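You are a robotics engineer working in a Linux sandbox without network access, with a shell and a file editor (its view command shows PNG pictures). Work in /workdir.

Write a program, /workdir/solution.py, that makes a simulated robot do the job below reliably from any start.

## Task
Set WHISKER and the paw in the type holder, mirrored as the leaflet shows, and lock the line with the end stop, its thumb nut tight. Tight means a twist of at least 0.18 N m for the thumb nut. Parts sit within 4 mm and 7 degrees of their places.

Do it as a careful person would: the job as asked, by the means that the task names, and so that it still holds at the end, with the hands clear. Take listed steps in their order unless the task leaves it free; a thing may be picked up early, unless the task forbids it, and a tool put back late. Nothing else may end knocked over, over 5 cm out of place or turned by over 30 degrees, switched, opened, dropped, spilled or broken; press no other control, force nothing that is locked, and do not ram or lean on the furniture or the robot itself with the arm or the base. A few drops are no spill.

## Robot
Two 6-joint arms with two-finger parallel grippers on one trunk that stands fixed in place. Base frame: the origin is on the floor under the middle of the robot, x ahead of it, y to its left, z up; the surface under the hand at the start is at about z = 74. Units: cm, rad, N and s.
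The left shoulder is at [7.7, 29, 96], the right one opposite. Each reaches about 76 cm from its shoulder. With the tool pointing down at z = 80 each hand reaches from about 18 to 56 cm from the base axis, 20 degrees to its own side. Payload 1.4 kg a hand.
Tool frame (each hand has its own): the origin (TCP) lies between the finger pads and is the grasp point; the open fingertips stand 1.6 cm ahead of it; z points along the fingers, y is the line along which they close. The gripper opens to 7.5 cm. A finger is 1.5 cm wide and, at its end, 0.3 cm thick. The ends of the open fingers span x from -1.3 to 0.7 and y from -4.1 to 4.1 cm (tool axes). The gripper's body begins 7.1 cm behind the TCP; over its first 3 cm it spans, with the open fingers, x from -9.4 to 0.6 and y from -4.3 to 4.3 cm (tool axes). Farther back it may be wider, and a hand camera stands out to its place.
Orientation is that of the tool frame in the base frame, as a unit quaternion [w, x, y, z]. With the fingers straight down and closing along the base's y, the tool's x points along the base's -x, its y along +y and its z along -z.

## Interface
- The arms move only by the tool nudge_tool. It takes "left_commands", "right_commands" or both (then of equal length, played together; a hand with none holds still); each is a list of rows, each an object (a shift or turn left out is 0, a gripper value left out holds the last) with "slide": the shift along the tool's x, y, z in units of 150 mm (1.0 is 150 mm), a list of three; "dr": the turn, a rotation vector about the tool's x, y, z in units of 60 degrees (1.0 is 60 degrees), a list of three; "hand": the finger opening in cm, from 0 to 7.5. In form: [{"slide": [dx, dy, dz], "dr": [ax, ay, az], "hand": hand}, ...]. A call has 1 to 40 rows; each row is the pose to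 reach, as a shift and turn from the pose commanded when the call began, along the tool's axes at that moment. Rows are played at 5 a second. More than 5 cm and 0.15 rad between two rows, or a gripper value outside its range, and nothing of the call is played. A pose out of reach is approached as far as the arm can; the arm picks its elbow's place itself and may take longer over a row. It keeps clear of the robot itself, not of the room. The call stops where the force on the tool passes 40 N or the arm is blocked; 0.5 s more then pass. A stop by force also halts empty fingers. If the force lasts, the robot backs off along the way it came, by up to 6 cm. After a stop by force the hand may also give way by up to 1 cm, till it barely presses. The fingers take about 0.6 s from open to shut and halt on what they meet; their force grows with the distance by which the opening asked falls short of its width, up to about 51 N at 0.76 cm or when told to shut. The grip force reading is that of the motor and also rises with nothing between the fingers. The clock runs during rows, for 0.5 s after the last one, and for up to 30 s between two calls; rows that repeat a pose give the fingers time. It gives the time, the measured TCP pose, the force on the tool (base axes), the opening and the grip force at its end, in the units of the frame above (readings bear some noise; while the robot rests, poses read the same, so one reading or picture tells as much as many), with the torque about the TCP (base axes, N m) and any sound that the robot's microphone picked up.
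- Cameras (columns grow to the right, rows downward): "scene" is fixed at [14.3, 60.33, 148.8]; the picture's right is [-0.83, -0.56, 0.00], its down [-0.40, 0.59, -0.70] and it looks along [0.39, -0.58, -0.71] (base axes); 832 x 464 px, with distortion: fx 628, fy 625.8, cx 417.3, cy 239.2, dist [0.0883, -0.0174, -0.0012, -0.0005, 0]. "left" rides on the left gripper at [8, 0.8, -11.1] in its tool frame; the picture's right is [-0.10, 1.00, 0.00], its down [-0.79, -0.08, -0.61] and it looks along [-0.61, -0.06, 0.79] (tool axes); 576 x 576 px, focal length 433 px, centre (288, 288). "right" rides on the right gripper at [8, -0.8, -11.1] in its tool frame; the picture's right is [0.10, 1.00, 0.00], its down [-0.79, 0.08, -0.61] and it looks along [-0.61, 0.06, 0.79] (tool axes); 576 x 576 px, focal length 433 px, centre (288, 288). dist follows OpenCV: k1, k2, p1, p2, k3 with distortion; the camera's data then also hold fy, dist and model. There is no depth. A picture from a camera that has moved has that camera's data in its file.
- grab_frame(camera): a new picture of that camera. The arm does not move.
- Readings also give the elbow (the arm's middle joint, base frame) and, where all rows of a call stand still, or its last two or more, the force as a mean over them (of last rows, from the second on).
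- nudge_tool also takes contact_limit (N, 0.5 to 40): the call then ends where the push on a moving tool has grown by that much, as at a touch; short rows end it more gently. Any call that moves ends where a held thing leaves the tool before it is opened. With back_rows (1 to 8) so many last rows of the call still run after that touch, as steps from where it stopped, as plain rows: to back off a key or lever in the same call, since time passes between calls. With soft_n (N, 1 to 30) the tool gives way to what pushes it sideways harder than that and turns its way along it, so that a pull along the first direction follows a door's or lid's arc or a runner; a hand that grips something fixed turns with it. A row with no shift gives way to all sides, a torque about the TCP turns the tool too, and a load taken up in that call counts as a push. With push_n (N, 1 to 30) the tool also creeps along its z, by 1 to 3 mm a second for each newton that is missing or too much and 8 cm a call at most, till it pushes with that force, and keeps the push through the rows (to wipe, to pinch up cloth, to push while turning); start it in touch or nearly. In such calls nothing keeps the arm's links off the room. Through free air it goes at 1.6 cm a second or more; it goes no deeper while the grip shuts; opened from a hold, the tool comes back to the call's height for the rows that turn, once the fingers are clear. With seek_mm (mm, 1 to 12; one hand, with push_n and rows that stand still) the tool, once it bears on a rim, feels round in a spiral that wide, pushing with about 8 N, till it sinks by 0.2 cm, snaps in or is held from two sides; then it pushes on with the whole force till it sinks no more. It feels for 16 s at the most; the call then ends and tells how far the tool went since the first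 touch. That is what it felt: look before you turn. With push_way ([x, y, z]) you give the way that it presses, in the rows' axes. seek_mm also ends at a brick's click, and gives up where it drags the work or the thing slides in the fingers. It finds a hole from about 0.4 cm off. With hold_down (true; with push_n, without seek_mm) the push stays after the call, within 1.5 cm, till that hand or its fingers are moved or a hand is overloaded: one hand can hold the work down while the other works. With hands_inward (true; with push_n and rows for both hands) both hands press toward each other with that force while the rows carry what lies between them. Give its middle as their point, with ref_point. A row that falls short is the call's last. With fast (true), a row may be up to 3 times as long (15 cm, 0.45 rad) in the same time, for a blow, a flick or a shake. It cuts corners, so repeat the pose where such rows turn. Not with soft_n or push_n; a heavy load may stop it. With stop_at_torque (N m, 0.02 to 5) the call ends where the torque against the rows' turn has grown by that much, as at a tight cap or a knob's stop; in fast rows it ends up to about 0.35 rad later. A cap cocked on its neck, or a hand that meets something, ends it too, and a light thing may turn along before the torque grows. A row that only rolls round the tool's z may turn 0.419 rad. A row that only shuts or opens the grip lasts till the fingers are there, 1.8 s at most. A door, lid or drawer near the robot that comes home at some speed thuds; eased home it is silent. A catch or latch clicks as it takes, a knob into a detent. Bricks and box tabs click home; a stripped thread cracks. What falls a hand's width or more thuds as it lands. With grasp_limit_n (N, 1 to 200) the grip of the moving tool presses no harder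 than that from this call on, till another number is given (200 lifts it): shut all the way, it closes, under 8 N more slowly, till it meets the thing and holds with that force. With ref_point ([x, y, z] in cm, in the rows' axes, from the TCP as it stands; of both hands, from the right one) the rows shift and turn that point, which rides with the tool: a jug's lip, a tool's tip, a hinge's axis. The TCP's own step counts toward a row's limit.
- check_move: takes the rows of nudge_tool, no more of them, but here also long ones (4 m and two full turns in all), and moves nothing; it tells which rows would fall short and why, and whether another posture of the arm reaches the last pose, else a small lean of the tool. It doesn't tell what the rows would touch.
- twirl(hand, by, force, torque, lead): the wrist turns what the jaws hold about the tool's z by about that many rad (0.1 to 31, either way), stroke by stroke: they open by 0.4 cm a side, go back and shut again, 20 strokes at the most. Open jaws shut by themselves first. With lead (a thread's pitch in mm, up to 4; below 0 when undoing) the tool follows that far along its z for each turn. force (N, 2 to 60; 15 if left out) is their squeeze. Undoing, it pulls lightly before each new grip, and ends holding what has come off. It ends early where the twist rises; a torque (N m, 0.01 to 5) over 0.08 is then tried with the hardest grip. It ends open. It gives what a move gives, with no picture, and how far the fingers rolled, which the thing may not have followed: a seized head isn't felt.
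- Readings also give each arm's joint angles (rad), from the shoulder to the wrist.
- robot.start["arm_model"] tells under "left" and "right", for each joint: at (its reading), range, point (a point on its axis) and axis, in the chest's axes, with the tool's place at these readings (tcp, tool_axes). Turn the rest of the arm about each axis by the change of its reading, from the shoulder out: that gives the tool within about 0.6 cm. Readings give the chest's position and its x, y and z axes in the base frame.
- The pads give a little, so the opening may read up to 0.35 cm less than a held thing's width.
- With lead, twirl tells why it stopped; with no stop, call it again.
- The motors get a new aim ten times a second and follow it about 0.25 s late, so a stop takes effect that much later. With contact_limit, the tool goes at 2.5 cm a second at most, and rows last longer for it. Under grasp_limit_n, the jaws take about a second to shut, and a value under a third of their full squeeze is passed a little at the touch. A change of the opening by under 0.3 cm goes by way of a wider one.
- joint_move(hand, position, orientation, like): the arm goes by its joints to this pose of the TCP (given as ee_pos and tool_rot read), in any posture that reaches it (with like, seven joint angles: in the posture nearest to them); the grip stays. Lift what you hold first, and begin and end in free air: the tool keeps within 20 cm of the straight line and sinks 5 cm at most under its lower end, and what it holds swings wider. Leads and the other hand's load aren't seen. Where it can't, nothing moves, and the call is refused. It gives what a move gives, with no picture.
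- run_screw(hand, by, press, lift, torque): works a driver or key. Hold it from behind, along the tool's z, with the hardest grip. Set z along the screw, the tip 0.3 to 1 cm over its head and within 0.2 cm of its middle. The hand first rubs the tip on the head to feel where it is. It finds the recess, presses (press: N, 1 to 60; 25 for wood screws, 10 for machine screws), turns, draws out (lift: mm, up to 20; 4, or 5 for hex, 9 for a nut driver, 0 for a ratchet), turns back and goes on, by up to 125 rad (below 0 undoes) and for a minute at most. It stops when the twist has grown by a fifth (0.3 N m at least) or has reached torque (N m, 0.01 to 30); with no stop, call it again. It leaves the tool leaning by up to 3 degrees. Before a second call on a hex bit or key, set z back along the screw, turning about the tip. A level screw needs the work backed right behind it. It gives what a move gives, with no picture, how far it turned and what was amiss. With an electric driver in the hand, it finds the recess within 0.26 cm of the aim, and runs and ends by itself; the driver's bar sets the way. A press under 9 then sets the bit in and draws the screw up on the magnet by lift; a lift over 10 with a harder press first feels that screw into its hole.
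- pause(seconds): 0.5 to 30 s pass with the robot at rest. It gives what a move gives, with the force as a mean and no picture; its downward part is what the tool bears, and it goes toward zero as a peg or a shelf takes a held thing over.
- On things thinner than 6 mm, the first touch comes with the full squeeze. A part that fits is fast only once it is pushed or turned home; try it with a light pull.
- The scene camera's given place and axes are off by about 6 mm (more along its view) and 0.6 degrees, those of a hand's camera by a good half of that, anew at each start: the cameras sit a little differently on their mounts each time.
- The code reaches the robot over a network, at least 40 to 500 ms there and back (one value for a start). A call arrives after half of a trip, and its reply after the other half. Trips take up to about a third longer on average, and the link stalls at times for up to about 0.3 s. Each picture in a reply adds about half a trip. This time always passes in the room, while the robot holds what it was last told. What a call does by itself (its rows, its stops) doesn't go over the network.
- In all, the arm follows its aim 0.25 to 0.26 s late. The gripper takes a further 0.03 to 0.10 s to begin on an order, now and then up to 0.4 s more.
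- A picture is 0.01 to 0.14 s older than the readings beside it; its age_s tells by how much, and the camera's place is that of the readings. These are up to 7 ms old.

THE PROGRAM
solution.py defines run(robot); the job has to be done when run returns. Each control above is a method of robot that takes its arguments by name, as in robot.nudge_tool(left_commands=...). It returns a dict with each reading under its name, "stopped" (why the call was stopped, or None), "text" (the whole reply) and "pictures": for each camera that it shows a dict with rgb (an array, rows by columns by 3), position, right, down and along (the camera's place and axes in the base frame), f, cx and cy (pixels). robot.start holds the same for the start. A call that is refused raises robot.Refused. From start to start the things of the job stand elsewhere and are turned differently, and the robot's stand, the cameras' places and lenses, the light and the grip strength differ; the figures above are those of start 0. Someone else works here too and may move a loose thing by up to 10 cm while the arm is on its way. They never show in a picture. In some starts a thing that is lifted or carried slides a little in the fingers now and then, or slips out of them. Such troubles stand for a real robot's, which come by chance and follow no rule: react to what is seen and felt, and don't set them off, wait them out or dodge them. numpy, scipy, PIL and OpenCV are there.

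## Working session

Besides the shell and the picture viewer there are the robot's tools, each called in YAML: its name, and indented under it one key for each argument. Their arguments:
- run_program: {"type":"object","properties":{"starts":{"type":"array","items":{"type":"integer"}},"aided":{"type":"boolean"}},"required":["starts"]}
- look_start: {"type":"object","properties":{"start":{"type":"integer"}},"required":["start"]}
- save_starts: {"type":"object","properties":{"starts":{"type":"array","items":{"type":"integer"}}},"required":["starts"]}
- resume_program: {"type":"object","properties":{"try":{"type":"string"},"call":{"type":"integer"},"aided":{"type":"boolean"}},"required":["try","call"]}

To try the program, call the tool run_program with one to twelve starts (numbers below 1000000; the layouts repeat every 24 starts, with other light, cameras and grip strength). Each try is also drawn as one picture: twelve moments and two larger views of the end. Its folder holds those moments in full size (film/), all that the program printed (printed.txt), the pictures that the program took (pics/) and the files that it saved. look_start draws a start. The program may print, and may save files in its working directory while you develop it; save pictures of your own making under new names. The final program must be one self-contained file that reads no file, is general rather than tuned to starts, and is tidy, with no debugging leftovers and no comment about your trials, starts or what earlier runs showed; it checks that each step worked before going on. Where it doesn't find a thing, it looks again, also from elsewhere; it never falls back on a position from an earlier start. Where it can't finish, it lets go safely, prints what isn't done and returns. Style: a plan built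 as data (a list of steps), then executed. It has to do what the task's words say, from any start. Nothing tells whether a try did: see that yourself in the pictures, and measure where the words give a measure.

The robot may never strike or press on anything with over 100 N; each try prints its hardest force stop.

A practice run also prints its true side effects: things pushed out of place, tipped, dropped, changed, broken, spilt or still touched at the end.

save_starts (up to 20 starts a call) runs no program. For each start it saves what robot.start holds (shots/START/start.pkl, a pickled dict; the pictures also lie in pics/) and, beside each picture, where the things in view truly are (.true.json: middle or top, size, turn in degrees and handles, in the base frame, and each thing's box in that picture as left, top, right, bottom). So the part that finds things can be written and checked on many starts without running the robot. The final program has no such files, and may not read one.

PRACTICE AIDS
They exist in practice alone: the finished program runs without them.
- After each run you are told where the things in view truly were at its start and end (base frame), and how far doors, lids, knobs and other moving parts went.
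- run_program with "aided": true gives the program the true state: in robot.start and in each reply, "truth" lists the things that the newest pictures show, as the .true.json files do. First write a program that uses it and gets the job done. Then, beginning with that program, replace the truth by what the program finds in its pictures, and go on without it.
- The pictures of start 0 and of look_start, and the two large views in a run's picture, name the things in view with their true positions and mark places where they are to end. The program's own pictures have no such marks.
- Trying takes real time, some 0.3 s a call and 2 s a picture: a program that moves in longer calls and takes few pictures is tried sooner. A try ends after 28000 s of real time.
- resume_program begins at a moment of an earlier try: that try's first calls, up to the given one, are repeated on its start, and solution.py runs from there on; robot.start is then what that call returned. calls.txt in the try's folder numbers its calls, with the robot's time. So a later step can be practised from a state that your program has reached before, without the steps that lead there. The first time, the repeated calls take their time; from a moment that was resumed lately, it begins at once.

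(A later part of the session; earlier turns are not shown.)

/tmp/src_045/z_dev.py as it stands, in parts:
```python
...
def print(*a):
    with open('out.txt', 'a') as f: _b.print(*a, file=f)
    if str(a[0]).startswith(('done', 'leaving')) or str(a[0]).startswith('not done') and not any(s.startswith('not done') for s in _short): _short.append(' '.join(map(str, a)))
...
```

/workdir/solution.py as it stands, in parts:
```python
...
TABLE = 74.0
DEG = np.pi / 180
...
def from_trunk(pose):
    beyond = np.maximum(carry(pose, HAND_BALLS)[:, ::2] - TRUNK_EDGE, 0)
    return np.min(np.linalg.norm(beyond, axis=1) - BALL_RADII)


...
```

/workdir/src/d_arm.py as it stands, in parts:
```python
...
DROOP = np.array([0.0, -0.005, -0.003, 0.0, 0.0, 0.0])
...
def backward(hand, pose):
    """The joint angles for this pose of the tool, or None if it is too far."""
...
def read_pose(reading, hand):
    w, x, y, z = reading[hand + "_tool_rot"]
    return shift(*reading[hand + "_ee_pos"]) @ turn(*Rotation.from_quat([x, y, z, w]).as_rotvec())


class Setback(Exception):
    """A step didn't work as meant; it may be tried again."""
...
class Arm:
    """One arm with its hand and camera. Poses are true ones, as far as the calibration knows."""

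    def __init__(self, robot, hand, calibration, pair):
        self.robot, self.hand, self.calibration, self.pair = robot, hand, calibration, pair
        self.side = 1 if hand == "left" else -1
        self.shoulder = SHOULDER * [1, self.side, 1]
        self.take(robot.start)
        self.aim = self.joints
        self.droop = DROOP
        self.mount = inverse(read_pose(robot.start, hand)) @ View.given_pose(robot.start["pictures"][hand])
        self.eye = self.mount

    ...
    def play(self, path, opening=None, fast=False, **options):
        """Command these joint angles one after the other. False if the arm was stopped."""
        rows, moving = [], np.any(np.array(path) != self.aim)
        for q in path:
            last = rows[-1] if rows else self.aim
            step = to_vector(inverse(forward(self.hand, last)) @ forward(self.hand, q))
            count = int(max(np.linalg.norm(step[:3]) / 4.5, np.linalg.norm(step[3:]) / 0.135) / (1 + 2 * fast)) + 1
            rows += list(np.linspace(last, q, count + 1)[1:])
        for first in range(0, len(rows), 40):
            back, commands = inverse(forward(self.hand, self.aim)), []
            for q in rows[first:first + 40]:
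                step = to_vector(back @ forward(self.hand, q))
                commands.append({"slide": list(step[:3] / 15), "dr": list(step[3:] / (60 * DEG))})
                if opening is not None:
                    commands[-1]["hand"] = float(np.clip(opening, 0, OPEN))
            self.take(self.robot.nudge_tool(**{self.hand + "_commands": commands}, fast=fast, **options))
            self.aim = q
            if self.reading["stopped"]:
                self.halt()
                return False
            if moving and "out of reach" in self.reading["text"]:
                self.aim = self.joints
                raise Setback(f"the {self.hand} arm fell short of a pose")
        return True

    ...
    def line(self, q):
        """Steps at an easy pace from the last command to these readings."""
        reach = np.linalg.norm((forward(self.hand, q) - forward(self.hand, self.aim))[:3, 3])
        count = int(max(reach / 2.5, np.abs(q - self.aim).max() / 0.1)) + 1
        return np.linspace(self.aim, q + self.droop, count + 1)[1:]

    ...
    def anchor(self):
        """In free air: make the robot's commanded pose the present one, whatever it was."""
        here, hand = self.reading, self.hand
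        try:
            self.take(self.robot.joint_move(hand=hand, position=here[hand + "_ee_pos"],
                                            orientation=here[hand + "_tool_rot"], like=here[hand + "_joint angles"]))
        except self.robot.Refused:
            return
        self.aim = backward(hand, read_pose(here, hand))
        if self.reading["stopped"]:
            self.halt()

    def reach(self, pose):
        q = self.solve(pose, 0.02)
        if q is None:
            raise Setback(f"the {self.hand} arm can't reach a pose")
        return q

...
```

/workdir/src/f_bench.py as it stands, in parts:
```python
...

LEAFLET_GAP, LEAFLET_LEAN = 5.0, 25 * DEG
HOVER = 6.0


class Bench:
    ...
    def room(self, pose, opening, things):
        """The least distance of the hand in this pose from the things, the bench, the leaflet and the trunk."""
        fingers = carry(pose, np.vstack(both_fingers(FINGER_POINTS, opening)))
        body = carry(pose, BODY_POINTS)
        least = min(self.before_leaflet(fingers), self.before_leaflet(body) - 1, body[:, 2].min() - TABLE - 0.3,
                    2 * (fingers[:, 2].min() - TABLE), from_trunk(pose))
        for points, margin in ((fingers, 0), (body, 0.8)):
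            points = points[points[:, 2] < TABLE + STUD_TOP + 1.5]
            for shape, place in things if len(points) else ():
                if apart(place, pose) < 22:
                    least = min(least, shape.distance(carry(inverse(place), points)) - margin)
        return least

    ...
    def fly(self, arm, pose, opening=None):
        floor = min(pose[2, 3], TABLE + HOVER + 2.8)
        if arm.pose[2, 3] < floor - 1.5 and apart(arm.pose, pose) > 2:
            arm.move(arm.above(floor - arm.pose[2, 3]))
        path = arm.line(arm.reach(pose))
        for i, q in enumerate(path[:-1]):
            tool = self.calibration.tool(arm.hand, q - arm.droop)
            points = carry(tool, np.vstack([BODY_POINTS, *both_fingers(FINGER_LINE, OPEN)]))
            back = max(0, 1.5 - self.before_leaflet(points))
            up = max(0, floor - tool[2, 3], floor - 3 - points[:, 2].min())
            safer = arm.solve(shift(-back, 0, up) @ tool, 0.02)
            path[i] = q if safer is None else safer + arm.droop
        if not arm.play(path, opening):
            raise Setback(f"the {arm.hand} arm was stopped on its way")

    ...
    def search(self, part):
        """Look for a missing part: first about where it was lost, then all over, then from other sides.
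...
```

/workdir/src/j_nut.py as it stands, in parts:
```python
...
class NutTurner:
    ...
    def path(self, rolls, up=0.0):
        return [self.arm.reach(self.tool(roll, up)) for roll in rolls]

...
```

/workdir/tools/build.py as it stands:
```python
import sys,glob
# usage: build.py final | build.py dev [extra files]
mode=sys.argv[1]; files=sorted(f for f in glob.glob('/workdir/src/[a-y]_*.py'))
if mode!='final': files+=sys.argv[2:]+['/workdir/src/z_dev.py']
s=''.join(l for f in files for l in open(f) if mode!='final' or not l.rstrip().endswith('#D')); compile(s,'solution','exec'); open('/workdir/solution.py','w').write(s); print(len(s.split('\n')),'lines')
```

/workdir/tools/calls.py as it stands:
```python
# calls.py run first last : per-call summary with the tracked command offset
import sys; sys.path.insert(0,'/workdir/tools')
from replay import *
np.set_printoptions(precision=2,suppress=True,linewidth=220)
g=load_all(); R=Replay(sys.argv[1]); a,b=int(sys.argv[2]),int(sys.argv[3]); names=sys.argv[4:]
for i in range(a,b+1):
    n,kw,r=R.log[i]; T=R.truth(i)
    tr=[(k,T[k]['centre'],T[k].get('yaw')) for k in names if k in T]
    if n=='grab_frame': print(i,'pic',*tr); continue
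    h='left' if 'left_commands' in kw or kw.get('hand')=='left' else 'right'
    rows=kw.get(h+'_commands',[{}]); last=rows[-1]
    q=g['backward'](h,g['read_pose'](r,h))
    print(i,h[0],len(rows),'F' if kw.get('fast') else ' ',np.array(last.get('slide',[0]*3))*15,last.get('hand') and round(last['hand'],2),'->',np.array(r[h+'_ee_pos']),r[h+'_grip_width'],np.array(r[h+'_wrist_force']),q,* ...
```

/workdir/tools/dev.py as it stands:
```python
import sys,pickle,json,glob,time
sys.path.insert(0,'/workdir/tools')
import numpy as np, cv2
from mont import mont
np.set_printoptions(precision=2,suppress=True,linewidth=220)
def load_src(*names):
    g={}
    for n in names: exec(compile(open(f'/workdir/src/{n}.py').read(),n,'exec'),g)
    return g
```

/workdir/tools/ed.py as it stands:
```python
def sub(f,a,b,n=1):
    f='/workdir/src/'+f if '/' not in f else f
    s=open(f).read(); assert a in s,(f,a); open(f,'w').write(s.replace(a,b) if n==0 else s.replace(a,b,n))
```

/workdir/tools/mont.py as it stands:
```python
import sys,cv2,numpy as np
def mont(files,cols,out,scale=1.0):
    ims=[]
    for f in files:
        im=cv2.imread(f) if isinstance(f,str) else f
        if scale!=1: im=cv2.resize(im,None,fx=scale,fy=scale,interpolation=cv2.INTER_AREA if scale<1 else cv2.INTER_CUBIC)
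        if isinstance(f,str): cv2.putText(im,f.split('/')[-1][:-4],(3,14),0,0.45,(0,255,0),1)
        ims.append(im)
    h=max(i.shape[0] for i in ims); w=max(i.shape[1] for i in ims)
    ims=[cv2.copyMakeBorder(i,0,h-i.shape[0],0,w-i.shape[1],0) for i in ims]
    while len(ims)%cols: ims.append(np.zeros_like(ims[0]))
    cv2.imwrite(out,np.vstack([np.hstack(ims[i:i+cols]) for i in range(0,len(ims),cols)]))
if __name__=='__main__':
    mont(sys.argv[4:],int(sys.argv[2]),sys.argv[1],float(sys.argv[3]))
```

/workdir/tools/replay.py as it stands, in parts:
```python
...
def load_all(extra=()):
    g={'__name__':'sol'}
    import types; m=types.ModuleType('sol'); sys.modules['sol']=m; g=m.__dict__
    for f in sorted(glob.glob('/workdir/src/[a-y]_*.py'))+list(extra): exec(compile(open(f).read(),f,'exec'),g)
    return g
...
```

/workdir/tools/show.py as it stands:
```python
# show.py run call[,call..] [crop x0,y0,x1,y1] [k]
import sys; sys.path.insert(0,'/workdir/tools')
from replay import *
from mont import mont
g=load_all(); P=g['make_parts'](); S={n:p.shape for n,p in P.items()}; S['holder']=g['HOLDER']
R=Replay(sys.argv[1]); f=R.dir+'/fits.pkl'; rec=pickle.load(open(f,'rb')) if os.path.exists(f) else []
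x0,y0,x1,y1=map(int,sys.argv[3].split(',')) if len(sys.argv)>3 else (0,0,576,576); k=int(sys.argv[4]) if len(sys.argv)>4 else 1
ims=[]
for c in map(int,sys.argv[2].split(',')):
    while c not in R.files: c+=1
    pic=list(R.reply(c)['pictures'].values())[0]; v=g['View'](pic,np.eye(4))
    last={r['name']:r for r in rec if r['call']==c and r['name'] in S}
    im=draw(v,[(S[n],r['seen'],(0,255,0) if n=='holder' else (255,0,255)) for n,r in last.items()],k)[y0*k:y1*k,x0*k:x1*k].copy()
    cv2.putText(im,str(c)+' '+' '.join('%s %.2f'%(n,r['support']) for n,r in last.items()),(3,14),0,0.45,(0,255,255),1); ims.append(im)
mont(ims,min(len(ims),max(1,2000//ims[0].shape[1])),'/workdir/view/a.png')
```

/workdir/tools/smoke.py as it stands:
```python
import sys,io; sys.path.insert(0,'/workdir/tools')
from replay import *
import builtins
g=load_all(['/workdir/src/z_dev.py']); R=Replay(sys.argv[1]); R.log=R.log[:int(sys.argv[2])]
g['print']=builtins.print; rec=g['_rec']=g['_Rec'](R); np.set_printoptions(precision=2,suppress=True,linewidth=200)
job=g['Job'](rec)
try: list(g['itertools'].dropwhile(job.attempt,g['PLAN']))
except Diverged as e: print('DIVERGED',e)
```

View /workdir/view/a.png

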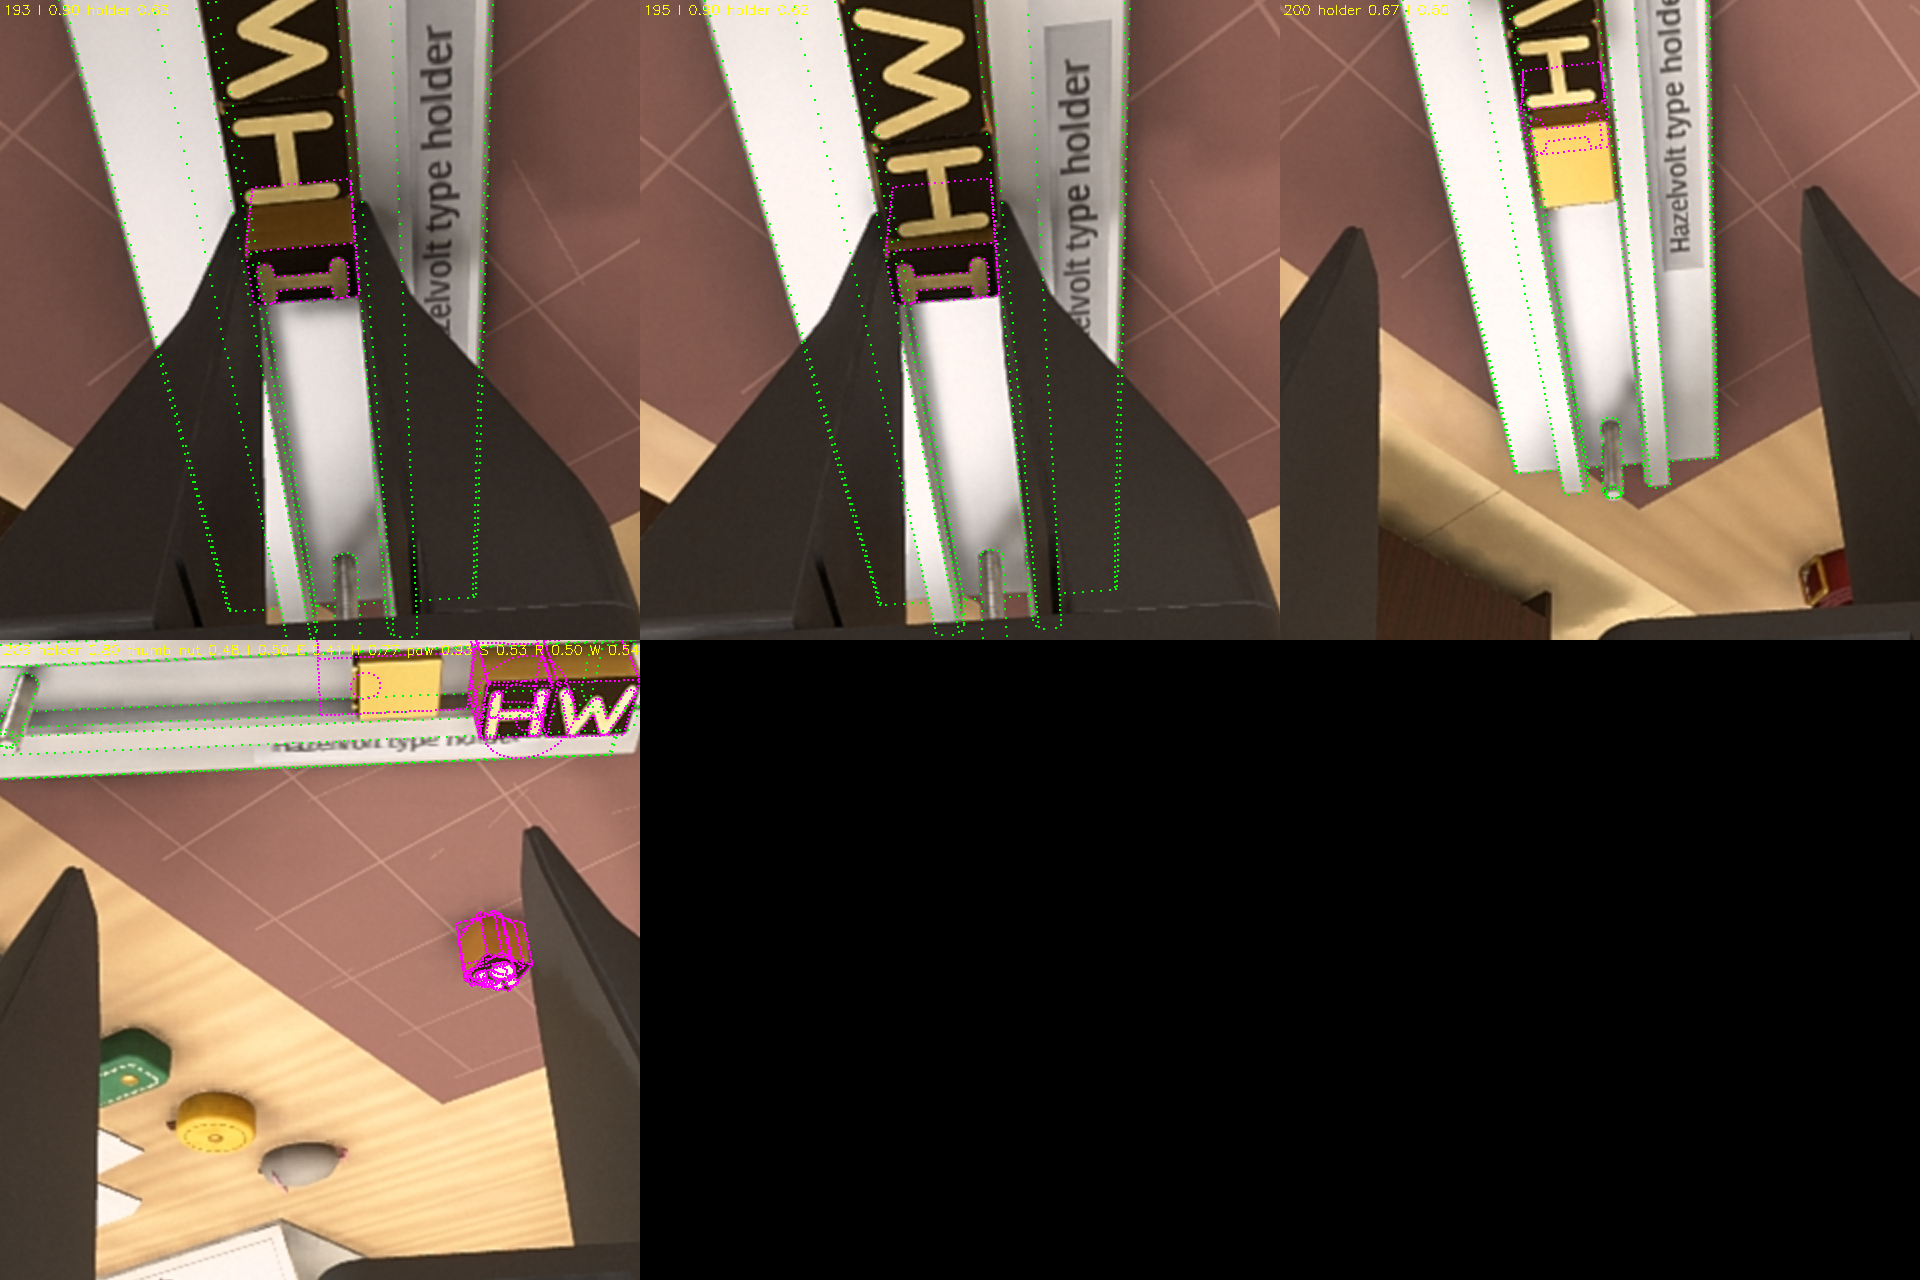

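```bash
cd /workdir; grep -n -B9 -A12 "holder isn't where" runs/046_start102/out.txt | cut -c1-170; echo; grep -n -B9 -A12 "isn't on the stud" runs/046_start103/out.txt | cut -c1-170; echo;  grep -n -B14 -A8 "come to rest" runs/046_start103/out.txt | cut -c1-170
```

```text
187-  SET paw 0.79 0.59 [ 0.02 -0.01  0.04] [-0.79  0.04  0.52] 
188-@399 set the end stop over the stud t=872
189-@399 fetch end stop t=872
190-route end stop 7.3 n 8 left tilt 30 skew 0 q -180 [60.45 35.79] True
191-  near end stop 0.97 1.00 [-1.1   0.2  -0.06] -1.5 z 73.94
192-  near end stop 0.94 1.00 [-0.08  0.23  0.13] -0.4 z 74.07
193-  down [0.04 0.07 0.05] q2 1.27
194-   hold 0.92 0.58 [ 0.03  0.   -0.02] 0.4
195-   no holder 0.49 1.83 0.42
196:set the end stop over the stud: the holder isn't where it was
197-SETBACK
198-@412 set the end stop over the stud t=900
199-  put 0.6 [ 0.42  0.04 -0.15]
200-  near end stop 0.92 1.00 [ 0.12 -0.04  0.05] -0.0 z 73.94
201-@426 fetch end stop t=933
202-route end stop 0.2 n 0 left tilt 0 skew 0 q -180 [38.74 31.16] True
203-  near end stop 0.91 1.00 [0.25 0.06 0.03] 0.0 z 74.03
204-  near end stop 0.95 1.00 [-0.15 -0.01 -0.04] -0.0 z 73.99
205-  down [0.09 0.01 0.12] q2 1.92
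206-   hold 0.80 0.62 [-0.01  0.01  0.01] 1.1
207-   hold 0.95 0.62 [-0.02 -0.   -0.02] 0.4 | holder 0.57 2.9 [0. 0. 0.] | at [ 0.63 -0.18  5.54] [ 1.3 -1.2 -2.9] 
208-   hold 0.88 0.62 [ 0.01 -0.01  0.01] 0.1 | holder 0.65 3.4 [ 0.26 -0.02  0.06] | at [-0.21 -0.07  4.53] [0.4 0.3 0.2] 

237-  down [-0.19  0.06 -0.29] q2 1.04
238-  down [0.17 0.03 0.17] q2 1.00
239-   hold 0.88 0.63 [ 0.09 -0.02  0.05] 0.3
240-   hold 0.72 0.62 [ 0.03  0.01 -0.06] 0.1 | holder 0.49 2.6 [0. 0. 0.] | at [-0.51 -0.05  4.65] [ 0.2  2.5 -2.7] 
241-   hold 0.73 0.62 [ 0.02 -0.01 -0.03] 0.2 | holder 0.53 2.6 [-0.11 -0.07  0.11] | at [0.11 0.04 4.3 ] [ 0.5  0.2 -0.3] 
242-   hold 0.64 0.62 [ 0.03 -0.01 -0.08] 0.5 | holder 0.54 2.6 [ 0.01 -0.02  0.09] | at [0.05 0.13 3.49] [0.3 0.2 0.1] 
243-   hold 0.70 0.62 [-0.03 -0.01  0.05] 0.3 | holder 0.48 2.7 [-0.01 -0.03  0.04] | at [ 0.05 -0.06  1.95] [ 0.1 -0.1  0.1] 
244-   hold 0.65 0.60 [-0.14 -0.03  0.2 ] 1.2 UNMOVED 0.55 | holder 0.44 2.7 [-0.    0.02  0.12] | at [ 0.04 -0.07  0.32] [ 0.2 -0.1 -0.1] 
245-  SET end stop 0.56 0.56 [ 0.43 -0.1   0.05] [-0.13 -0.11  0.33] 
246:set the end stop over the stud: the end stop isn't on the stud
247-SETBACK
248-@504 set the end stop over the stud t=1039
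249-@510 fetch end stop t=1046
250-  END end stop 0.63 [-0.04 -0.03  0.13] [ 0.01 -0.28  0.36]
251-@512 put the thumb nut on the stud t=1048
252-@512 fetch thumb nut t=1048
253-route thumb nut 7.0 n 13 left tilt 15 skew 0 q 0 [59.01 31.02] [40.31 32.07]
254-  near thumb nut 0.75 1.00 [-0.13  0.16  0.1 ] 0.0 z 74.10
255-  near thumb nut 0.72 1.00 [-0.08  0.03  0.25] 0.0 z 74.36
256-  down [-0.2   0.25 -0.09] q2 0.95
257-  down [0.19 0.12 0.44] q2 0.93
258-  down [-0.05  0.24  0.16] q2 0.93

130-@267 fetch K t=545
131-route K 4.9 n 6 left tilt 0 skew 0 q -180 [39.   44.97] [38.16 31.6 ]
132-  near K 0.87 1.00 [-0.27  0.35 -0.05] 0.9 z 73.95
133-  near K 0.90 1.00 [ 0.02 -0.06 -0.01] -0.4 z 73.94
134-  down [0.37 0.1  0.65] q2 1.64
135-  down [0.37 0.09 0.82] q2 1.64
136-  down [0.28 0.2  0.74] q2 1.64
137-  down [0.32 0.4  0.65] q2 1.63
138-  down [0.24 0.24 0.75] q2 1.63
139-  down [0.5  0.46 0.89] q2 1.63
140-  down [0.38 0.36 0.8 ] q2 1.63
141-  down [0.34 0.25 0.75] q2 1.64
142-  down [0.29 0.28 0.7 ] q2 1.64
143-  down [0.25 0.28 0.59] q2 1.64
144:set the K type: the hand doesn't come to rest at the K
145-SETBACK
146-@291 set the K type t=622
147-@298 fetch K t=631
148-route K 5.2 n 14 left tilt 0 skew 0 q -90 [39.36 45.09] [45.61  7.8 ]
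149-  near K 0.88 1.00 [-0.29  0.08  0.08] -2.4 z 74.08
150-  near K 0.86 1.00 [ 0.06  0.11 -0.04] 0.0 z 74.04
151-  down [-0.07  0.17  0.17] q2 1.75
152-   hold 0.89 0.61 [ 0.02  0.03 -0.27] 1.1
```

```bash
cd /workdir; python3 tools/calls.py 046_start103 267 280 | cut -c1-150; python3 tools/show.py 046_start103 268,271,299,302; ls runs/046_start103/film | head -20
```

```text
267 pic
268 l 9   [ 1.81 22.12  2.84] 7.5 -> [39.09 44.99 82.39] 7.49 [ 6.5  3.7 -1.4] [-0.47  0.69  1.54  1.    1.63  0.67] 
269 pic
270 l 13 F [-0.27 -0.43  4.16] 4.2 -> [39.69 44.99 79.17] 4.18 [-1.7 -0.9 -0.2] [-0.48  0.73  1.61  0.86  1.61  0.71] 
271 pic
272 l 16 F [-0.02  0.05  1.9 ] 3.0 -> [39.33 45.04 77.01] 2.96 [-3.  -1.7 -0.7] [-0.48  0.77  1.64  0.8   1.61  0.7 ] 
273 l 12 F [-0.01  0.03 -1.92] 4.2 -> [39.52 44.94 78.75] 4.18 [ 1.4 -0.4 -1. ] [-0.48  0.74  1.61  0.86  1.6   0.7 ] 
274 l 15 F [-0.05  0.02  1.89] 3.0 -> [39.33 45.03 77.19] 2.96 [-3.8 -1.5  0.1] [-0.49  0.76  1.64  0.8   1.6   0.7 ] 
275 l 11 F [-0.02  0.05 -1.91] 4.2 -> [39.34 45.01 78.92] 4.18 [-1.9 -1.3 -1. ] [-0.49  0.73  1.62  0.85  1.6   0.7 ] 
276 l 15 F [-0.09  0.06  1.91] 3.0 -> [39.24 45.14 77.11] 2.96 [-2.3 -0.7 -0.8] [-0.49  0.76  1.64  0.79  1.6   0.69] 
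277 l 12 F [ 0.01  0.02 -1.91] 4.2 -> [39.23 45.27 78.78] 4.18 [-0.6 -0.3 -0.6] [-0.5   0.74  1.61  0.85  1.59  0.69] 
278 l 15 F [-0.02 -0.01  1.91] 3.0 -> [39.28 45.34 77.02] 2.96 [-1.9 -1.3  0.3] [-0.5   0.77  1.63  0.8   1.6   0.69] 
279 l 12 F [ 0.02  0.01 -1.91] 4.2 -> [39.28 45.21 78.71] 4.18 [-0.3 -0.3 -0.3] [-0.49  0.74  1.61  0.86  1.6   0.7 ] 
280 l 14 F [-0.02 -0.    1.91] 3.0 -> [39.2  45.18 77.12] 2.96 [-0.7 -0.3 -0.5] [-0.5   0.77  1.63  0.8   1.59  0.69] 
00_0s.png
01_44s.png
02_113s.png
03_163s.png
04_233s.png
05_327s.png
06_511s.png
07_705s.png
08_871s.png
09_1019s.png
10_1258s.png
11_1436s.png
```

View /workdir/view/a.png

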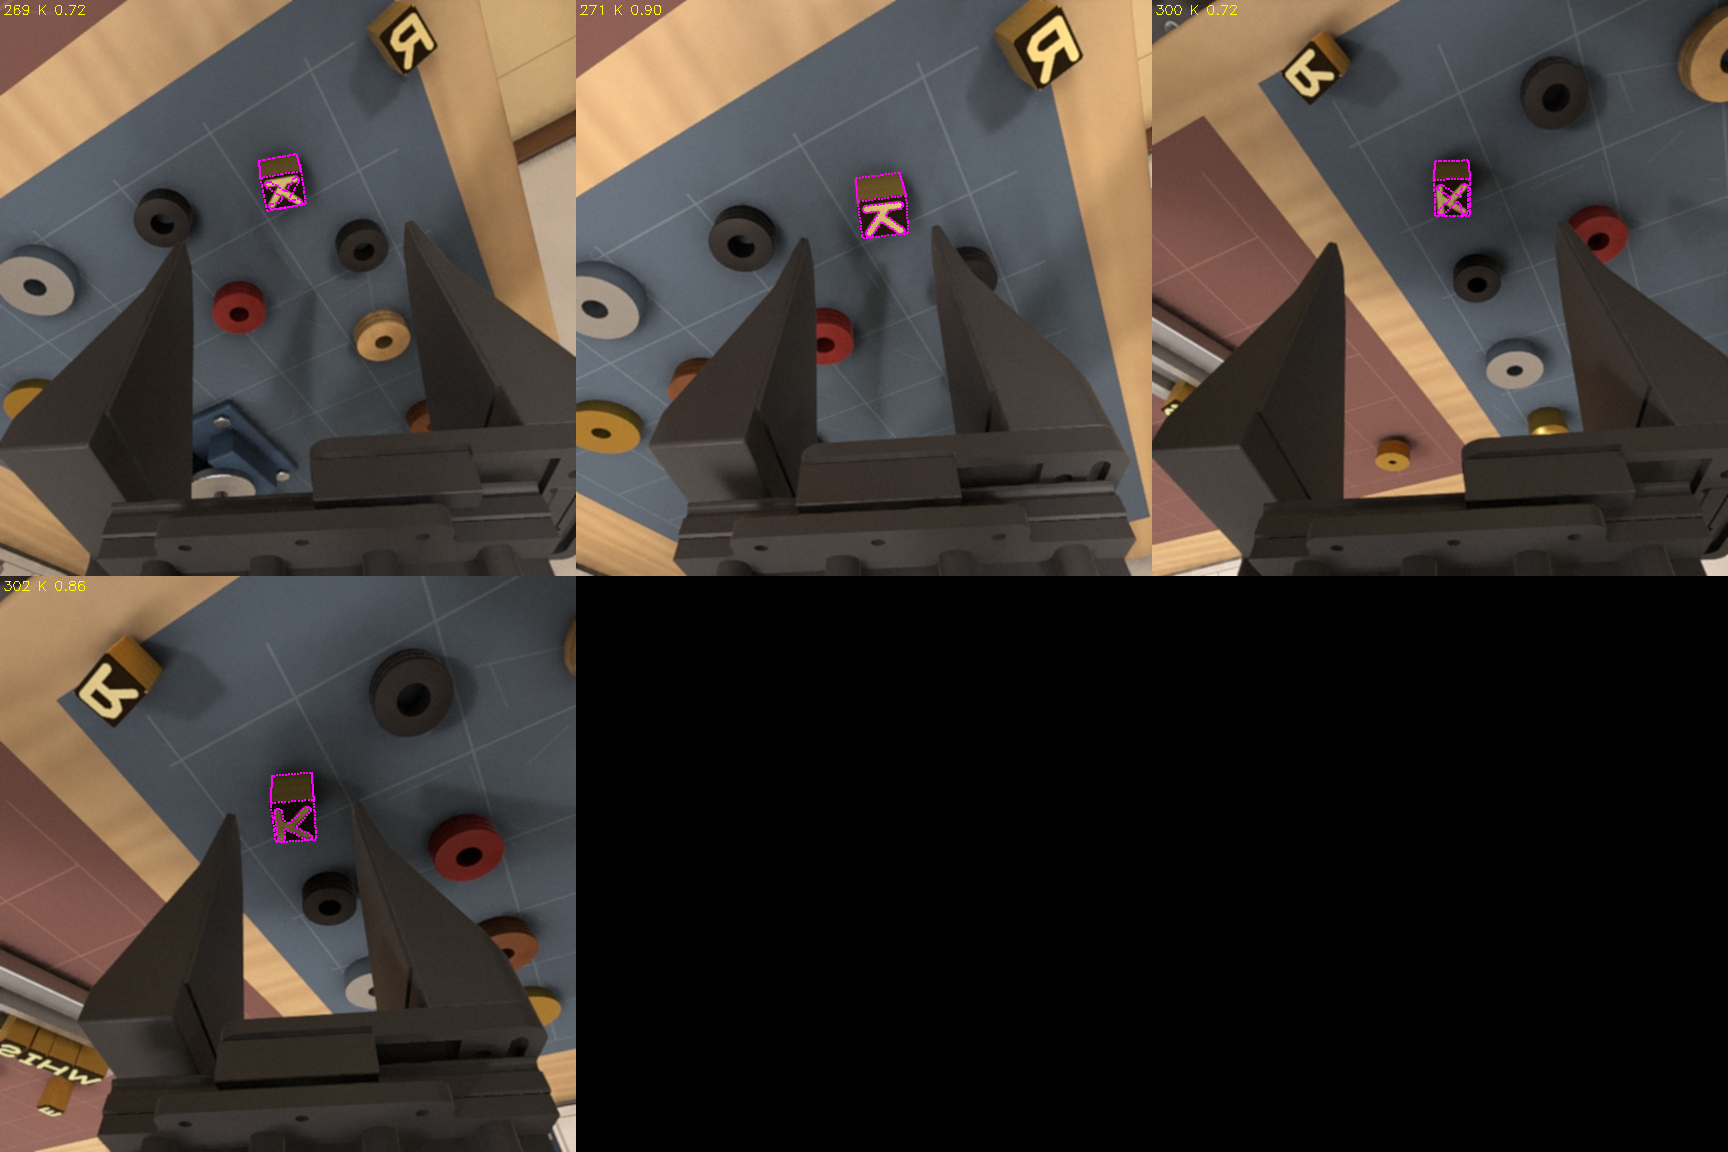

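```bash
cd /workdir; python3 - <<'EOF'
import cv2,glob,numpy as np
fs=['runs/046_start103/film/00_0s.png','runs/046_start103/film/06_511s.png','runs/046_start101/film/00_0s.png','runs/046_start100/film/00_0s.png']
ims=[cv2.imread(f) for f in fs]; print([i.shape for i in ims])
cv2.imwrite('view/a.png',np.vstack([np.hstack(ims[:2]),np.hstack(ims[2:])]))
EOF
ls shots | head -40 | tr '\n' ' '; python3 - <<'EOF'
import json,glob
seen={}
for f in glob.glob('/workdir/shots/*/pics/*true.json')+glob.glob('/workdir/shots/*/*true.json'):
    d=json.load(open(f)); d=d if isinstance(d,list) else d.get('things',d)
    for t in d:
        if isinstance(t,dict) and not t['name'].startswith(('brass ','order')): seen.setdefault(t['name'],(f.split('/')[3],t.get('centre'),t.get('size'),t.get('top')))
for k,v in seen.items(): print(k,v)
EOF
```

```text
[(400, 640, 3), (400, 640, 3), (400, 640, 3), (400, 640, 3)]
0 1 10 11 12 13 14 15 16 17 18 19 2 20 21 22 23 3 4 5 6 7 8 9 type holder ('3', [42.6, 3.1, 76.0], [19.4, 6.8, 4.0], None)
end stop ('3', [44.4, -19.6, 74.7], [4.2, 1.8, 1.4], None)
thumb nut ('3', [36.7, -11.2, 74.8], [2.7, 2.7, 1.6], None)
collar ('3', [30.3, -27.8, 74.8], [4.2, 4.0, 1.7], None)
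purse ('23', [43.1, -12.8, 74.9], [5.0, 4.2, 1.9], None)
key case ('23', [50.4, -12.8, 74.9], [5.6, 3.0, 1.8], None)
black leather ring ('23', [44.8, 49.0, 74.6], [2.6, 2.6, 1.2], None)
beige leather ring ('8', [38.8, 57.0, 74.6], [3.2, 3.2, 1.2], None)
brown leather ring ('8', [38.8, 67.0, 74.6], [3.5, 3.5, 1.2], None)
red leather ring ('8', [44.8, 50.5, 74.6], [2.9, 2.9, 1.2], None)
steel pommel ('21', [47.3, 33.5, 74.6], [3.6, 3.6, 1.2], None)
tape measure ('12', [52.4, -23.0, 74.8], [4.6, 4.1, 1.7], None)
```

View /workdir/view/a.png

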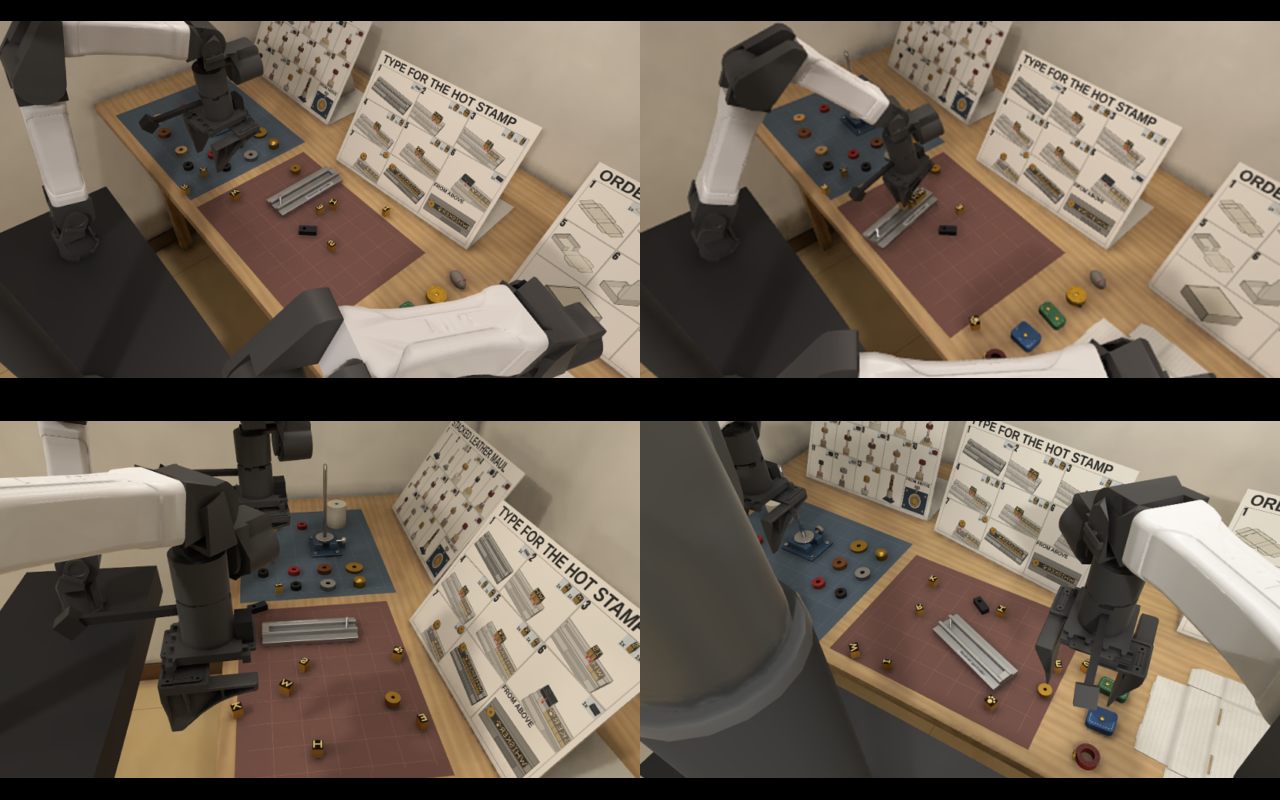

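```bash
cd /workdir; sed -n 30,130p runs/046_start103/out.txt | grep -v 'hold 0\|near' | cut -c1-330; python3 tools/calls.py 046_start103 210 218 | cut -c1-150; cat tools/t_sync.py | head -30
```

```text
@91 set the H type t=200
@91 fetch H t=200
route H 7.8 n 22 left tilt 30 skew 0 q 0 [57.57 14.65] True
  down [-0.3   0.1  -0.09] q2 1.06
  down [ 0.13 -0.18 -0.18] q2 1.03
   !! 116 None ["left hand out of reach, approached as far as the arm can: row 1 (row 1: the arm can't take that pose from this posture; short by 0.0 cm and 0.052 rad)", "left joints allow a turn about the tool's z of: [2.443, -1.745]"]
  SET H 0.70 0.61 [-0.43 -0.02 -0.03] [ 0.01  0.37 -0.25] 
  down [ 0.03 -0.05  0.26] q2 2.00
  down [-0.07 -0.03  0.28] q2 2.00
  down [-0.07 -0.08  0.35] q2 2.01
  down [0.07 0.   0.33] q2 2.00
  down [ 0.12 -0.05  0.33] q2 2.00
  down [0.06 0.01 0.28] q2 2.00
   !! 134 None ["left hand out of reach, approached as far as the arm can: row 1 (row 1: the arm can't take that pose from this posture; short by 0.0 cm and 0.052 rad)", "left joints allow a turn about the tool's z of: [2.443, -1.745]"]
  SET H 0.86 0.68 [-0.32 -0.03 -0.03] [-0.38 -0.03 -0.39] 
@138 set the I type t=290
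@138 fetch I t=290
route I 26.1 n 211 left tilt 42 skew -15 q 105 [66.09  4.75] [57.39 10.87]
   !! 139 None ['left hand out of reach, approached as far as the arm can: row 11 (row 11: the arm is stretched; short by 1.2 cm and 0.035 rad)', "left joints allow a turn about the tool's z of: [2.269, -1.92]"]
set the I type: the left arm fell short of a pose
SETBACK
@139 set the I type t=295
@145 fetch I t=303
route I 26.1 n 211 left tilt 42 skew -15 q -75 [66.09  4.75] [57.12  6.07]
  down [ 0.29 -0.12  1.14] q2 0.79
  down [-0.47  0.23 -0.41] q2 0.78
  down [-0.18 -0.07  0.24] q2 0.75
  skew 0.99 [0.76, 0.74, 0.71, 0.73]
  put 0.6 [ 0.2  -0.11  0.53]
@170 fetch I t=356
route I 6.9 n 0 left tilt 30 skew 0 q 0 [57.45  6.02] True
  down [ 0.18 -0.03 -0.14] q2 1.03
  down [-0.37  0.27 -0.43] q2 1.08
  down [-0.29  0.24 -0.33] q2 1.07
  down [-0.45  0.23  0.  ] q2 1.09
  down [-0.63  0.14 -0.41] q2 1.10
  down [ 0.16 -0.07  0.09] q2 1.04
  SET I 0.69 0.61 [-0.44 -0.02 -0.03] [-0.56  0.13 -0.13] 
  down [0.02 0.03 0.11] q2 2.13
   !! 214 None ["left hand out of reach, approached as far as the arm can: row 1 (row 1: the arm can't take that pose from this posture; short by 0.0 cm and 0.07 rad)", "left joints allow a turn about the tool's z of: [2.443, -1.745]"]
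  SET I 0.74 0.59 [-0.32 -0.02  0.02] [-0.15  0.4   0.  ] 
@218 set the S type t=450
@218 fetch S t=450
route S 1.8 n 0 left tilt 15 skew 0 q 0 [49.12  5.08] True
  down [-0.14 -0.06  0.26] q2 1.11
  down [-0.67  0.09 -0.01] q2 1.15
  down [-0.37 -0.08  0.36] q2 1.13
  down [-0.41 -0.01  0.3 ] q2 1.13
  down [-0.6  -0.23  0.35] q2 1.14
  down [-0.51  0.01  0.26] q2 1.14
  down [-0.14 -0.36  0.45] q2 1.11
  down [-0.43  0.02  0.13] q2 1.14
  down [-0.2  -0.24  0.15] q2 1.12
  SET S 0.75 0.65 [-0.02 -0.01  0.01] [-0.13  1.35  0.29] 
@267 set the K type t=545
@267 fetch K t=545
210 l 1   [0. 0. 0.] 0.0 -> [44.79 23.94 77.51] 1.75 [-0.5  0.3  1.1] [0.2  0.5  2.13 0.04 1.77 0.36] 
211 pic
212 l 16 F [-1.64  0.17  0.93] None -> [45.13 24.18 77.54] 1.75 [-8.3  0.4  6.3] [0.18 0.52 2.08 0.09 1.74 0.36] 
213 pic
214 l 1   [0. 0. 0.] 2.75 -> [45.05 24.06 77.58] 2.74 [-0.2 -0.6  0. ] [0.18 0.52 2.09 0.09 1.73 0.35] 
215 l 2   [ 1.28 -0.05 -0.95] None -> [45.57 23.89 78.3 ] 2.74 [-5.2  0.2  2.1] [0.18 0.52 2.02 0.17 1.72 0.35] 
216 l 11 F [-1.57 -0.31 -2.05] None -> [45.74 23.95 80.12] 2.74 [-1.   0.1 -0.9] [0.17 0.52 1.92 0.34 1.7  0.33] 
217 l 3   [-1.5   0.04 -3.13] 7.5 -> [45.93 23.89 82.54] 7.49 [-1.4 -1.1 -4. ] [0.17 0.52 1.79 0.53 1.7  0.33] 
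218 pic
import sys; sys.path.insert(0,'/workdir/tools')
from replay import *
np.set_printoptions(precision=3,suppress=True,linewidth=200)
g=load_all(); rp=g['read_pose']
for name in sys.argv[1:]:
    R=Replay(name); print(name)
    for both in (0,1):
        cmd={h:rp(R.log[0][2],h) for h in ('left','right')}; seg={'left':[],'right':[]}; out=[]
        def flush(i):
            out.append('%d '%i+' '.join('%s%d %s'%(h[0],len(v),np.median(v,0)[:4]) for h,v in seg.items() if len(v)>2))
            for v in seg.values(): v.clear()
        for i,(n,kw,r) in enumerate(R.log):
            if n=='joint_move' and 't' in r:
                h=kw['hand']; cmd[h]=rp({h+'_ee_pos':kw['position'],h+'_tool_rot':kw['orientation']},h)
            if n!='nudge_tool' or 't' not in r: continue
            h='left' if 'left_commands' in kw else 'right'; row=kw[h+'_commands'][-1]
            cmd[h]=cmd[h]@g['from_vector'](np.r_[np.array(row['slide'])*15,np.array(row['dr'])*np.pi/3])
            if r['stopped']:
                flush(i)
                for k in (cmd if both else [h]): cmd[k]=rp(r,k)
            elif kw.get('fast'): seg[h].append(g['backward'](h,cmd[h])-g['backward'](h,rp(r,h)))
        flush(i); print(' both' if both else ' own ',*out,sep='\n    ')
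```

```bash
cd /workdir; cat > tools/t_sync2.py <<'EOF'
import sys; sys.path.insert(0,'/workdir/tools')
from replay import *
np.set_printoptions(precision=3,suppress=True,linewidth=200)
g=load_all(); rp=g['read_pose']
for d in sorted(glob.glob('/workdir/runs/04[4-6]*')):
    log=pickle.load(open(d+'/log.pkl','rb'))
    if not any('out of reach' in r.get('text','') for _,_,r in log): continue
    cmd={h:rp(log[0][2],h) for h in ('left','right')}; res={'left':[],'right':[]}; ev=[]
    for i,(n,kw,r) in enumerate(log):
        if n=='joint_move' and 't' in r:
            h=kw['hand']; cmd[h]=rp({h+'_ee_pos':kw['position'],h+'_tool_rot':kw['orientation']},h)
        if n!='nudge_tool' or 't' not in r: continue
        h='left' if 'left_commands' in kw else 'right'; row=kw[h+'_commands'][-1]
        cmd[h]=cmd[h]@g['from_vector'](np.r_[np.array(row['slide'])*15,np.array(row['dr'])*np.pi/3])
        if 'out of reach' in r['text']: ev.append((i,h,len(kw[h+'_commands']),g['backward'](h,cmd[h]),r['text'].split('out of reach')[1].split('\n')[0][-45:]))
        if r['stopped']:
            for k in cmd: cmd[k]=rp(r,k)
        elif kw.get('fast'): res[h].append((i,g['to_vector'](g['inverse'](cmd[h])@rp(r,h))))
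    for i,h,n,q,t in ev:
        b=[v for j,v in res[h] if j<i][-8:]; a=[v for j,v in res[h] if j>i][:8]
        print(d[-11:],i,h,n,q,t,'\n    before',np.median(b,0),'after',np.median(a,0))
EOF
python3 tools/t_sync2.py
```

```text
044_start79 408 left 1 [0.148 0.51  2.035 0.331 1.566 0.037]  this posture; short by 0.0 cm and 0.052 rad) 
    before [ 0.329  0.035  0.095 -0.002  0.008  0.001] after [ 0.125 -0.142  0.028  0.003  0.003  0.002]
044_start79 502 left 1 [0.148 0.666 1.79  0.686 1.557 0.039]  this posture; short by 0.0 cm and 0.052 rad) 
    before [ 0.146 -0.032  0.229  0.     0.005  0.002] after [ 0.176 -0.078  0.215  0.002  0.005  0.001]
46_start103 116 left 1 [0.163 0.576 2.021 0.024 1.752 0.342]  this posture; short by 0.0 cm and 0.052 rad) 
    before [ 0.509  0.028  0.077 -0.003  0.013  0.004] after [ 0.267  0.021  0.05  -0.01   0.06   0.021]
46_start103 134 left 1 [0.156 0.567 1.998 0.068 1.745 0.35 ]  this posture; short by 0.0 cm and 0.052 rad) 
    before [ 0.267  0.034  0.035 -0.01   0.061  0.022] after [ 0.154  0.049  0.075 -0.002  0.007  0.002]
46_start103 139 left 11 [0.409 1.169 0.765 0.478 1.677 0.132]  is stretched; short by 1.2 cm and 0.035 rad) 
    before [ 0.267  0.021  0.035 -0.01   0.061  0.022] after [ 0.119  0.049 -0.076 -0.001  0.004  0.001]
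46_start103 214 left 1 [0.171 0.539 2.069 0.026 1.749 0.357] m this posture; short by 0.0 cm and 0.07 rad) 
    before [ 0.402  0.143 -0.036 -0.002  0.007  0.005] after [0.683 0.13  0.044 0.006 0.067 0.018]
```

```bash
cd /workdir; cat > /tmp/e2.py <<'EOF'
import sys; sys.path.insert(0,'/workdir/tools')
from ed import sub
sub('d_arm.py','''            if moving and "out of reach" in self.reading["text"]:
                self.aim = self.joints
                raise Setback(f"the {self.hand} arm fell short of a pose")
''','''            if "out of reach" in self.reading["text"]:
                self.adrift = True
                if moving:
                    self.aim = self.joints
                    raise Setback(f"the {self.hand} arm fell short of a pose")
''')
sub('d_arm.py','''        self.aim = self.joints
        self.droop = DROOP
''','''        self.aim, self.adrift = self.joints, False
        self.droop = DROOP
''')
sub('d_arm.py','''        self.aim = backward(hand, read_pose(here, hand))
''','''        self.aim, self.adrift = backward(hand, read_pose(here, hand)), False
''')
sub('d_arm.py','''    """One arm with its hand and camera. Poses are true ones, as far as the calibration knows."""''',
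'''    """One arm with its hand and camera. Poses are true ones, as far as the calibration knows. aim is the
    last command as joint angles; the arm is adrift if the robot may have put another in its place."""''')
sub('f_bench.py','''        path = arm.line(arm.reach(pose))
''','''        if arm.adrift:
            arm.anchor()
        path = arm.line(arm.reach(pose))
''')
EOF
python3 /tmp/e2.py; python3 tools/build.py dev; cat > tools/t_rod.py <<'EOF'
import sys; sys.path.insert(0,'/workdir/tools')
from replay import *
import re
np.set_printoptions(precision=1,suppress=True,linewidth=200)
g=load_all(); rp=g['read_pose']
rec=pickle.load(open('/workdir/runs/046_start103/fits.pkl','rb')); cam=[r for r in rec if r['call']==269][0]['cam']
for z in (76,78):
    d=cam[:3,:3]@np.array([(222-288)/433,(494-288)/433,1]); print('rod',cam[:3,3]+d*(z-cam[2,3])/d[2])
def mat(d): return np.array(re.search(r'mat \[(.*?)\]',open(d+'/out.txt').read()).group(1).split(),float)
m0=mat('/workdir/runs/046_start103'); print(m0)
rod=(cam[:3,3]+d*(z-cam[2,3])/d[2])[:2]-m0[[1,3]]; print('rel',rod)
P=np.vstack([g['BODY_POINTS'],*g['both_fingers'](g['FINGER_LINE'],7.5),g['ring'](4,-16,-4.4),g['ring'](4,-22,-4.4)])
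out=[]
for d in sorted(glob.glob('/workdir/runs/04[0-6]*')):
    try: m=mat(d)
    except Exception: continue
    log=pickle.load(open(d+'/log.pkl','rb')); best=(99,)
    for i,(n,kw,r) in enumerate(log):
        if n!='nudge_tool' or 't' not in r or 'left_commands' not in kw: continue
        p=g['carry'](rp(r,'left'),P); p=p[p[:,2]<98]
        if len(p): best=min(best,(round(float(np.linalg.norm(p[:,:2]-m[[1,3]]-rod,axis=1).min()),1),i,round(float(p[:,1].max()-m[3]),1)))
    out.append((*best,d[-11:]))
print(sorted(out)[:12])
EOF
python3 tools/t_rod.py
```

```text
2356 lines
rod [56.2 63.6 76. ]
rod [54.  60.7 78. ]
[31.2 64.5 -9.  36.2]
rel [-10.5  24.5]
[(2.2, 829, 23.1, '041_start70'), (3.2, 1021, 21.3, '041_start72'), (5.4, 687, 22.7, '044_start74'), (8.3, 294, 20.6, '46_start103'), (11.8, 314, 12.9, '045_start94'), (12.6, 169, 16.2, '044_start77'), (12.8, 13, 12.1, '040_start63'), (12.9, 13, 12.1, '045_start87'), (13.1, 168, 16.1, '46_start101'), (13.3, 224, 12.9, '046_start97'), (14.0, 300, 11.8, '040_start62'), (14.4, 193, 10.9, '46_start104')]
```

```bash
cd /workdir; cat > /tmp/e3.py <<'EOF'
import sys; sys.path.insert(0,'/workdir/tools')
from ed import sub
sub('f_bench.py','''LEAFLET_GAP, LEAFLET_LEAN = 5.0, 25 * DEG
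''','''LEAFLET_GAP, LEAFLET_LEAN = 5.0, 25 * DEG
ROD = np.array([-10.5, 24.5])  # the tall rod of the next work place, from the mat's far left corner
''')
sub('f_bench.py','''        """The least distance of the hand in this pose from the things, the bench, the leaflet and the trunk."""
''','''        """The least distance of the hand in this pose from the things, the bench, its fixtures and the trunk."""
''')
sub('f_bench.py','''                    2 * (fingers[:, 2].min() - TABLE), from_trunk(pose))
''','''                    2 * (fingers[:, 2].min() - TABLE), from_trunk(pose))
        if self.mat is not None:
            least = min(least, np.linalg.norm(body[:, :2] - self.mat[1::2] - ROD, axis=1).min() - 5)
''')
EOF
python3 /tmp/e3.py; python3 tools/build.py dev; python3 tools/smoke.py 046_start101 200 | tail -3; python3 tools/build.py final; awk 'length>120{print NR": "length}' solution.py; python3 tools/lint.py solution.py; grep -n -i 'start [0-9]\|trial\|earlier\|open(\|pickle\|truth\|#D\|dbg' solution.py; grep -n '#' solution.py | grep -v -- '-----'; head -5 runs/046_start101/calls.txt | cut -c1-250; python3 -c "
import importlib.util as u; s=u.spec_from_file_location('s','solution.py'); m=u.module_from_spec(s); s.loader.exec_module(m); print([p[0] for p in m.PLAN])"; rm -rf __pycache__
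```

```text
2359 lines
  down [-0.22 -0.02 -0.03] q2 1.55
  down [ 0.08 -0.13 -0.17] q2 1.53
DIVERGED call 200 nudge_tool
2240 lines
unused top ['run']
attr only stored []
prints ['print(f"{what}: {trouble}")', 'print(f"leaving the bench: {trouble}")', 'print("not done:", what)', 'print("done: the line is set and locked")']
blank runs []
sections [(19, 3), (170, 3), (288, 3), (492, 3), (801, 3), (1073, 3), (1403, 3), (1671, 3), (1931, 3), (1972, 3), (2065, 3)]
186:# Flat strips along the holder, as y and z, and how dark the print on the first one is every 0.05 cm.
191:# Each type's width and the strokes of its mirrored face; a stroke of one point carries its radius.
509:# One finger in the tool's axes, with its pad at y = 0: the outline that the camera sees, and its bulk.
518:# The x and z of the trunk's upper front edge, and the balls round the hand and its camera that keep off it.
1080:ROD = np.array([-10.5, 24.5])  # the tall rod of the next work place, from the mat's far left corner
1538:            holder = shift(z=-0.6) @ holder  # the fingertips may touch the rails
1 2.2 s nudge_tool
2 3.6 s nudge_tool
3 3.8 s grab_frame
4 5.9 s nudge_tool
5 6.2 s grab_frame
['look the bench over', 'set the W type', 'set the H type', 'set the I type', 'set the S type', 'set the K type', 'set the E type', 'set the R type', 'set the paw type', 'set the end stop over the stud', 'put the thumb nut on the stud', 'tighten the thumb nut', 'check the line']
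```

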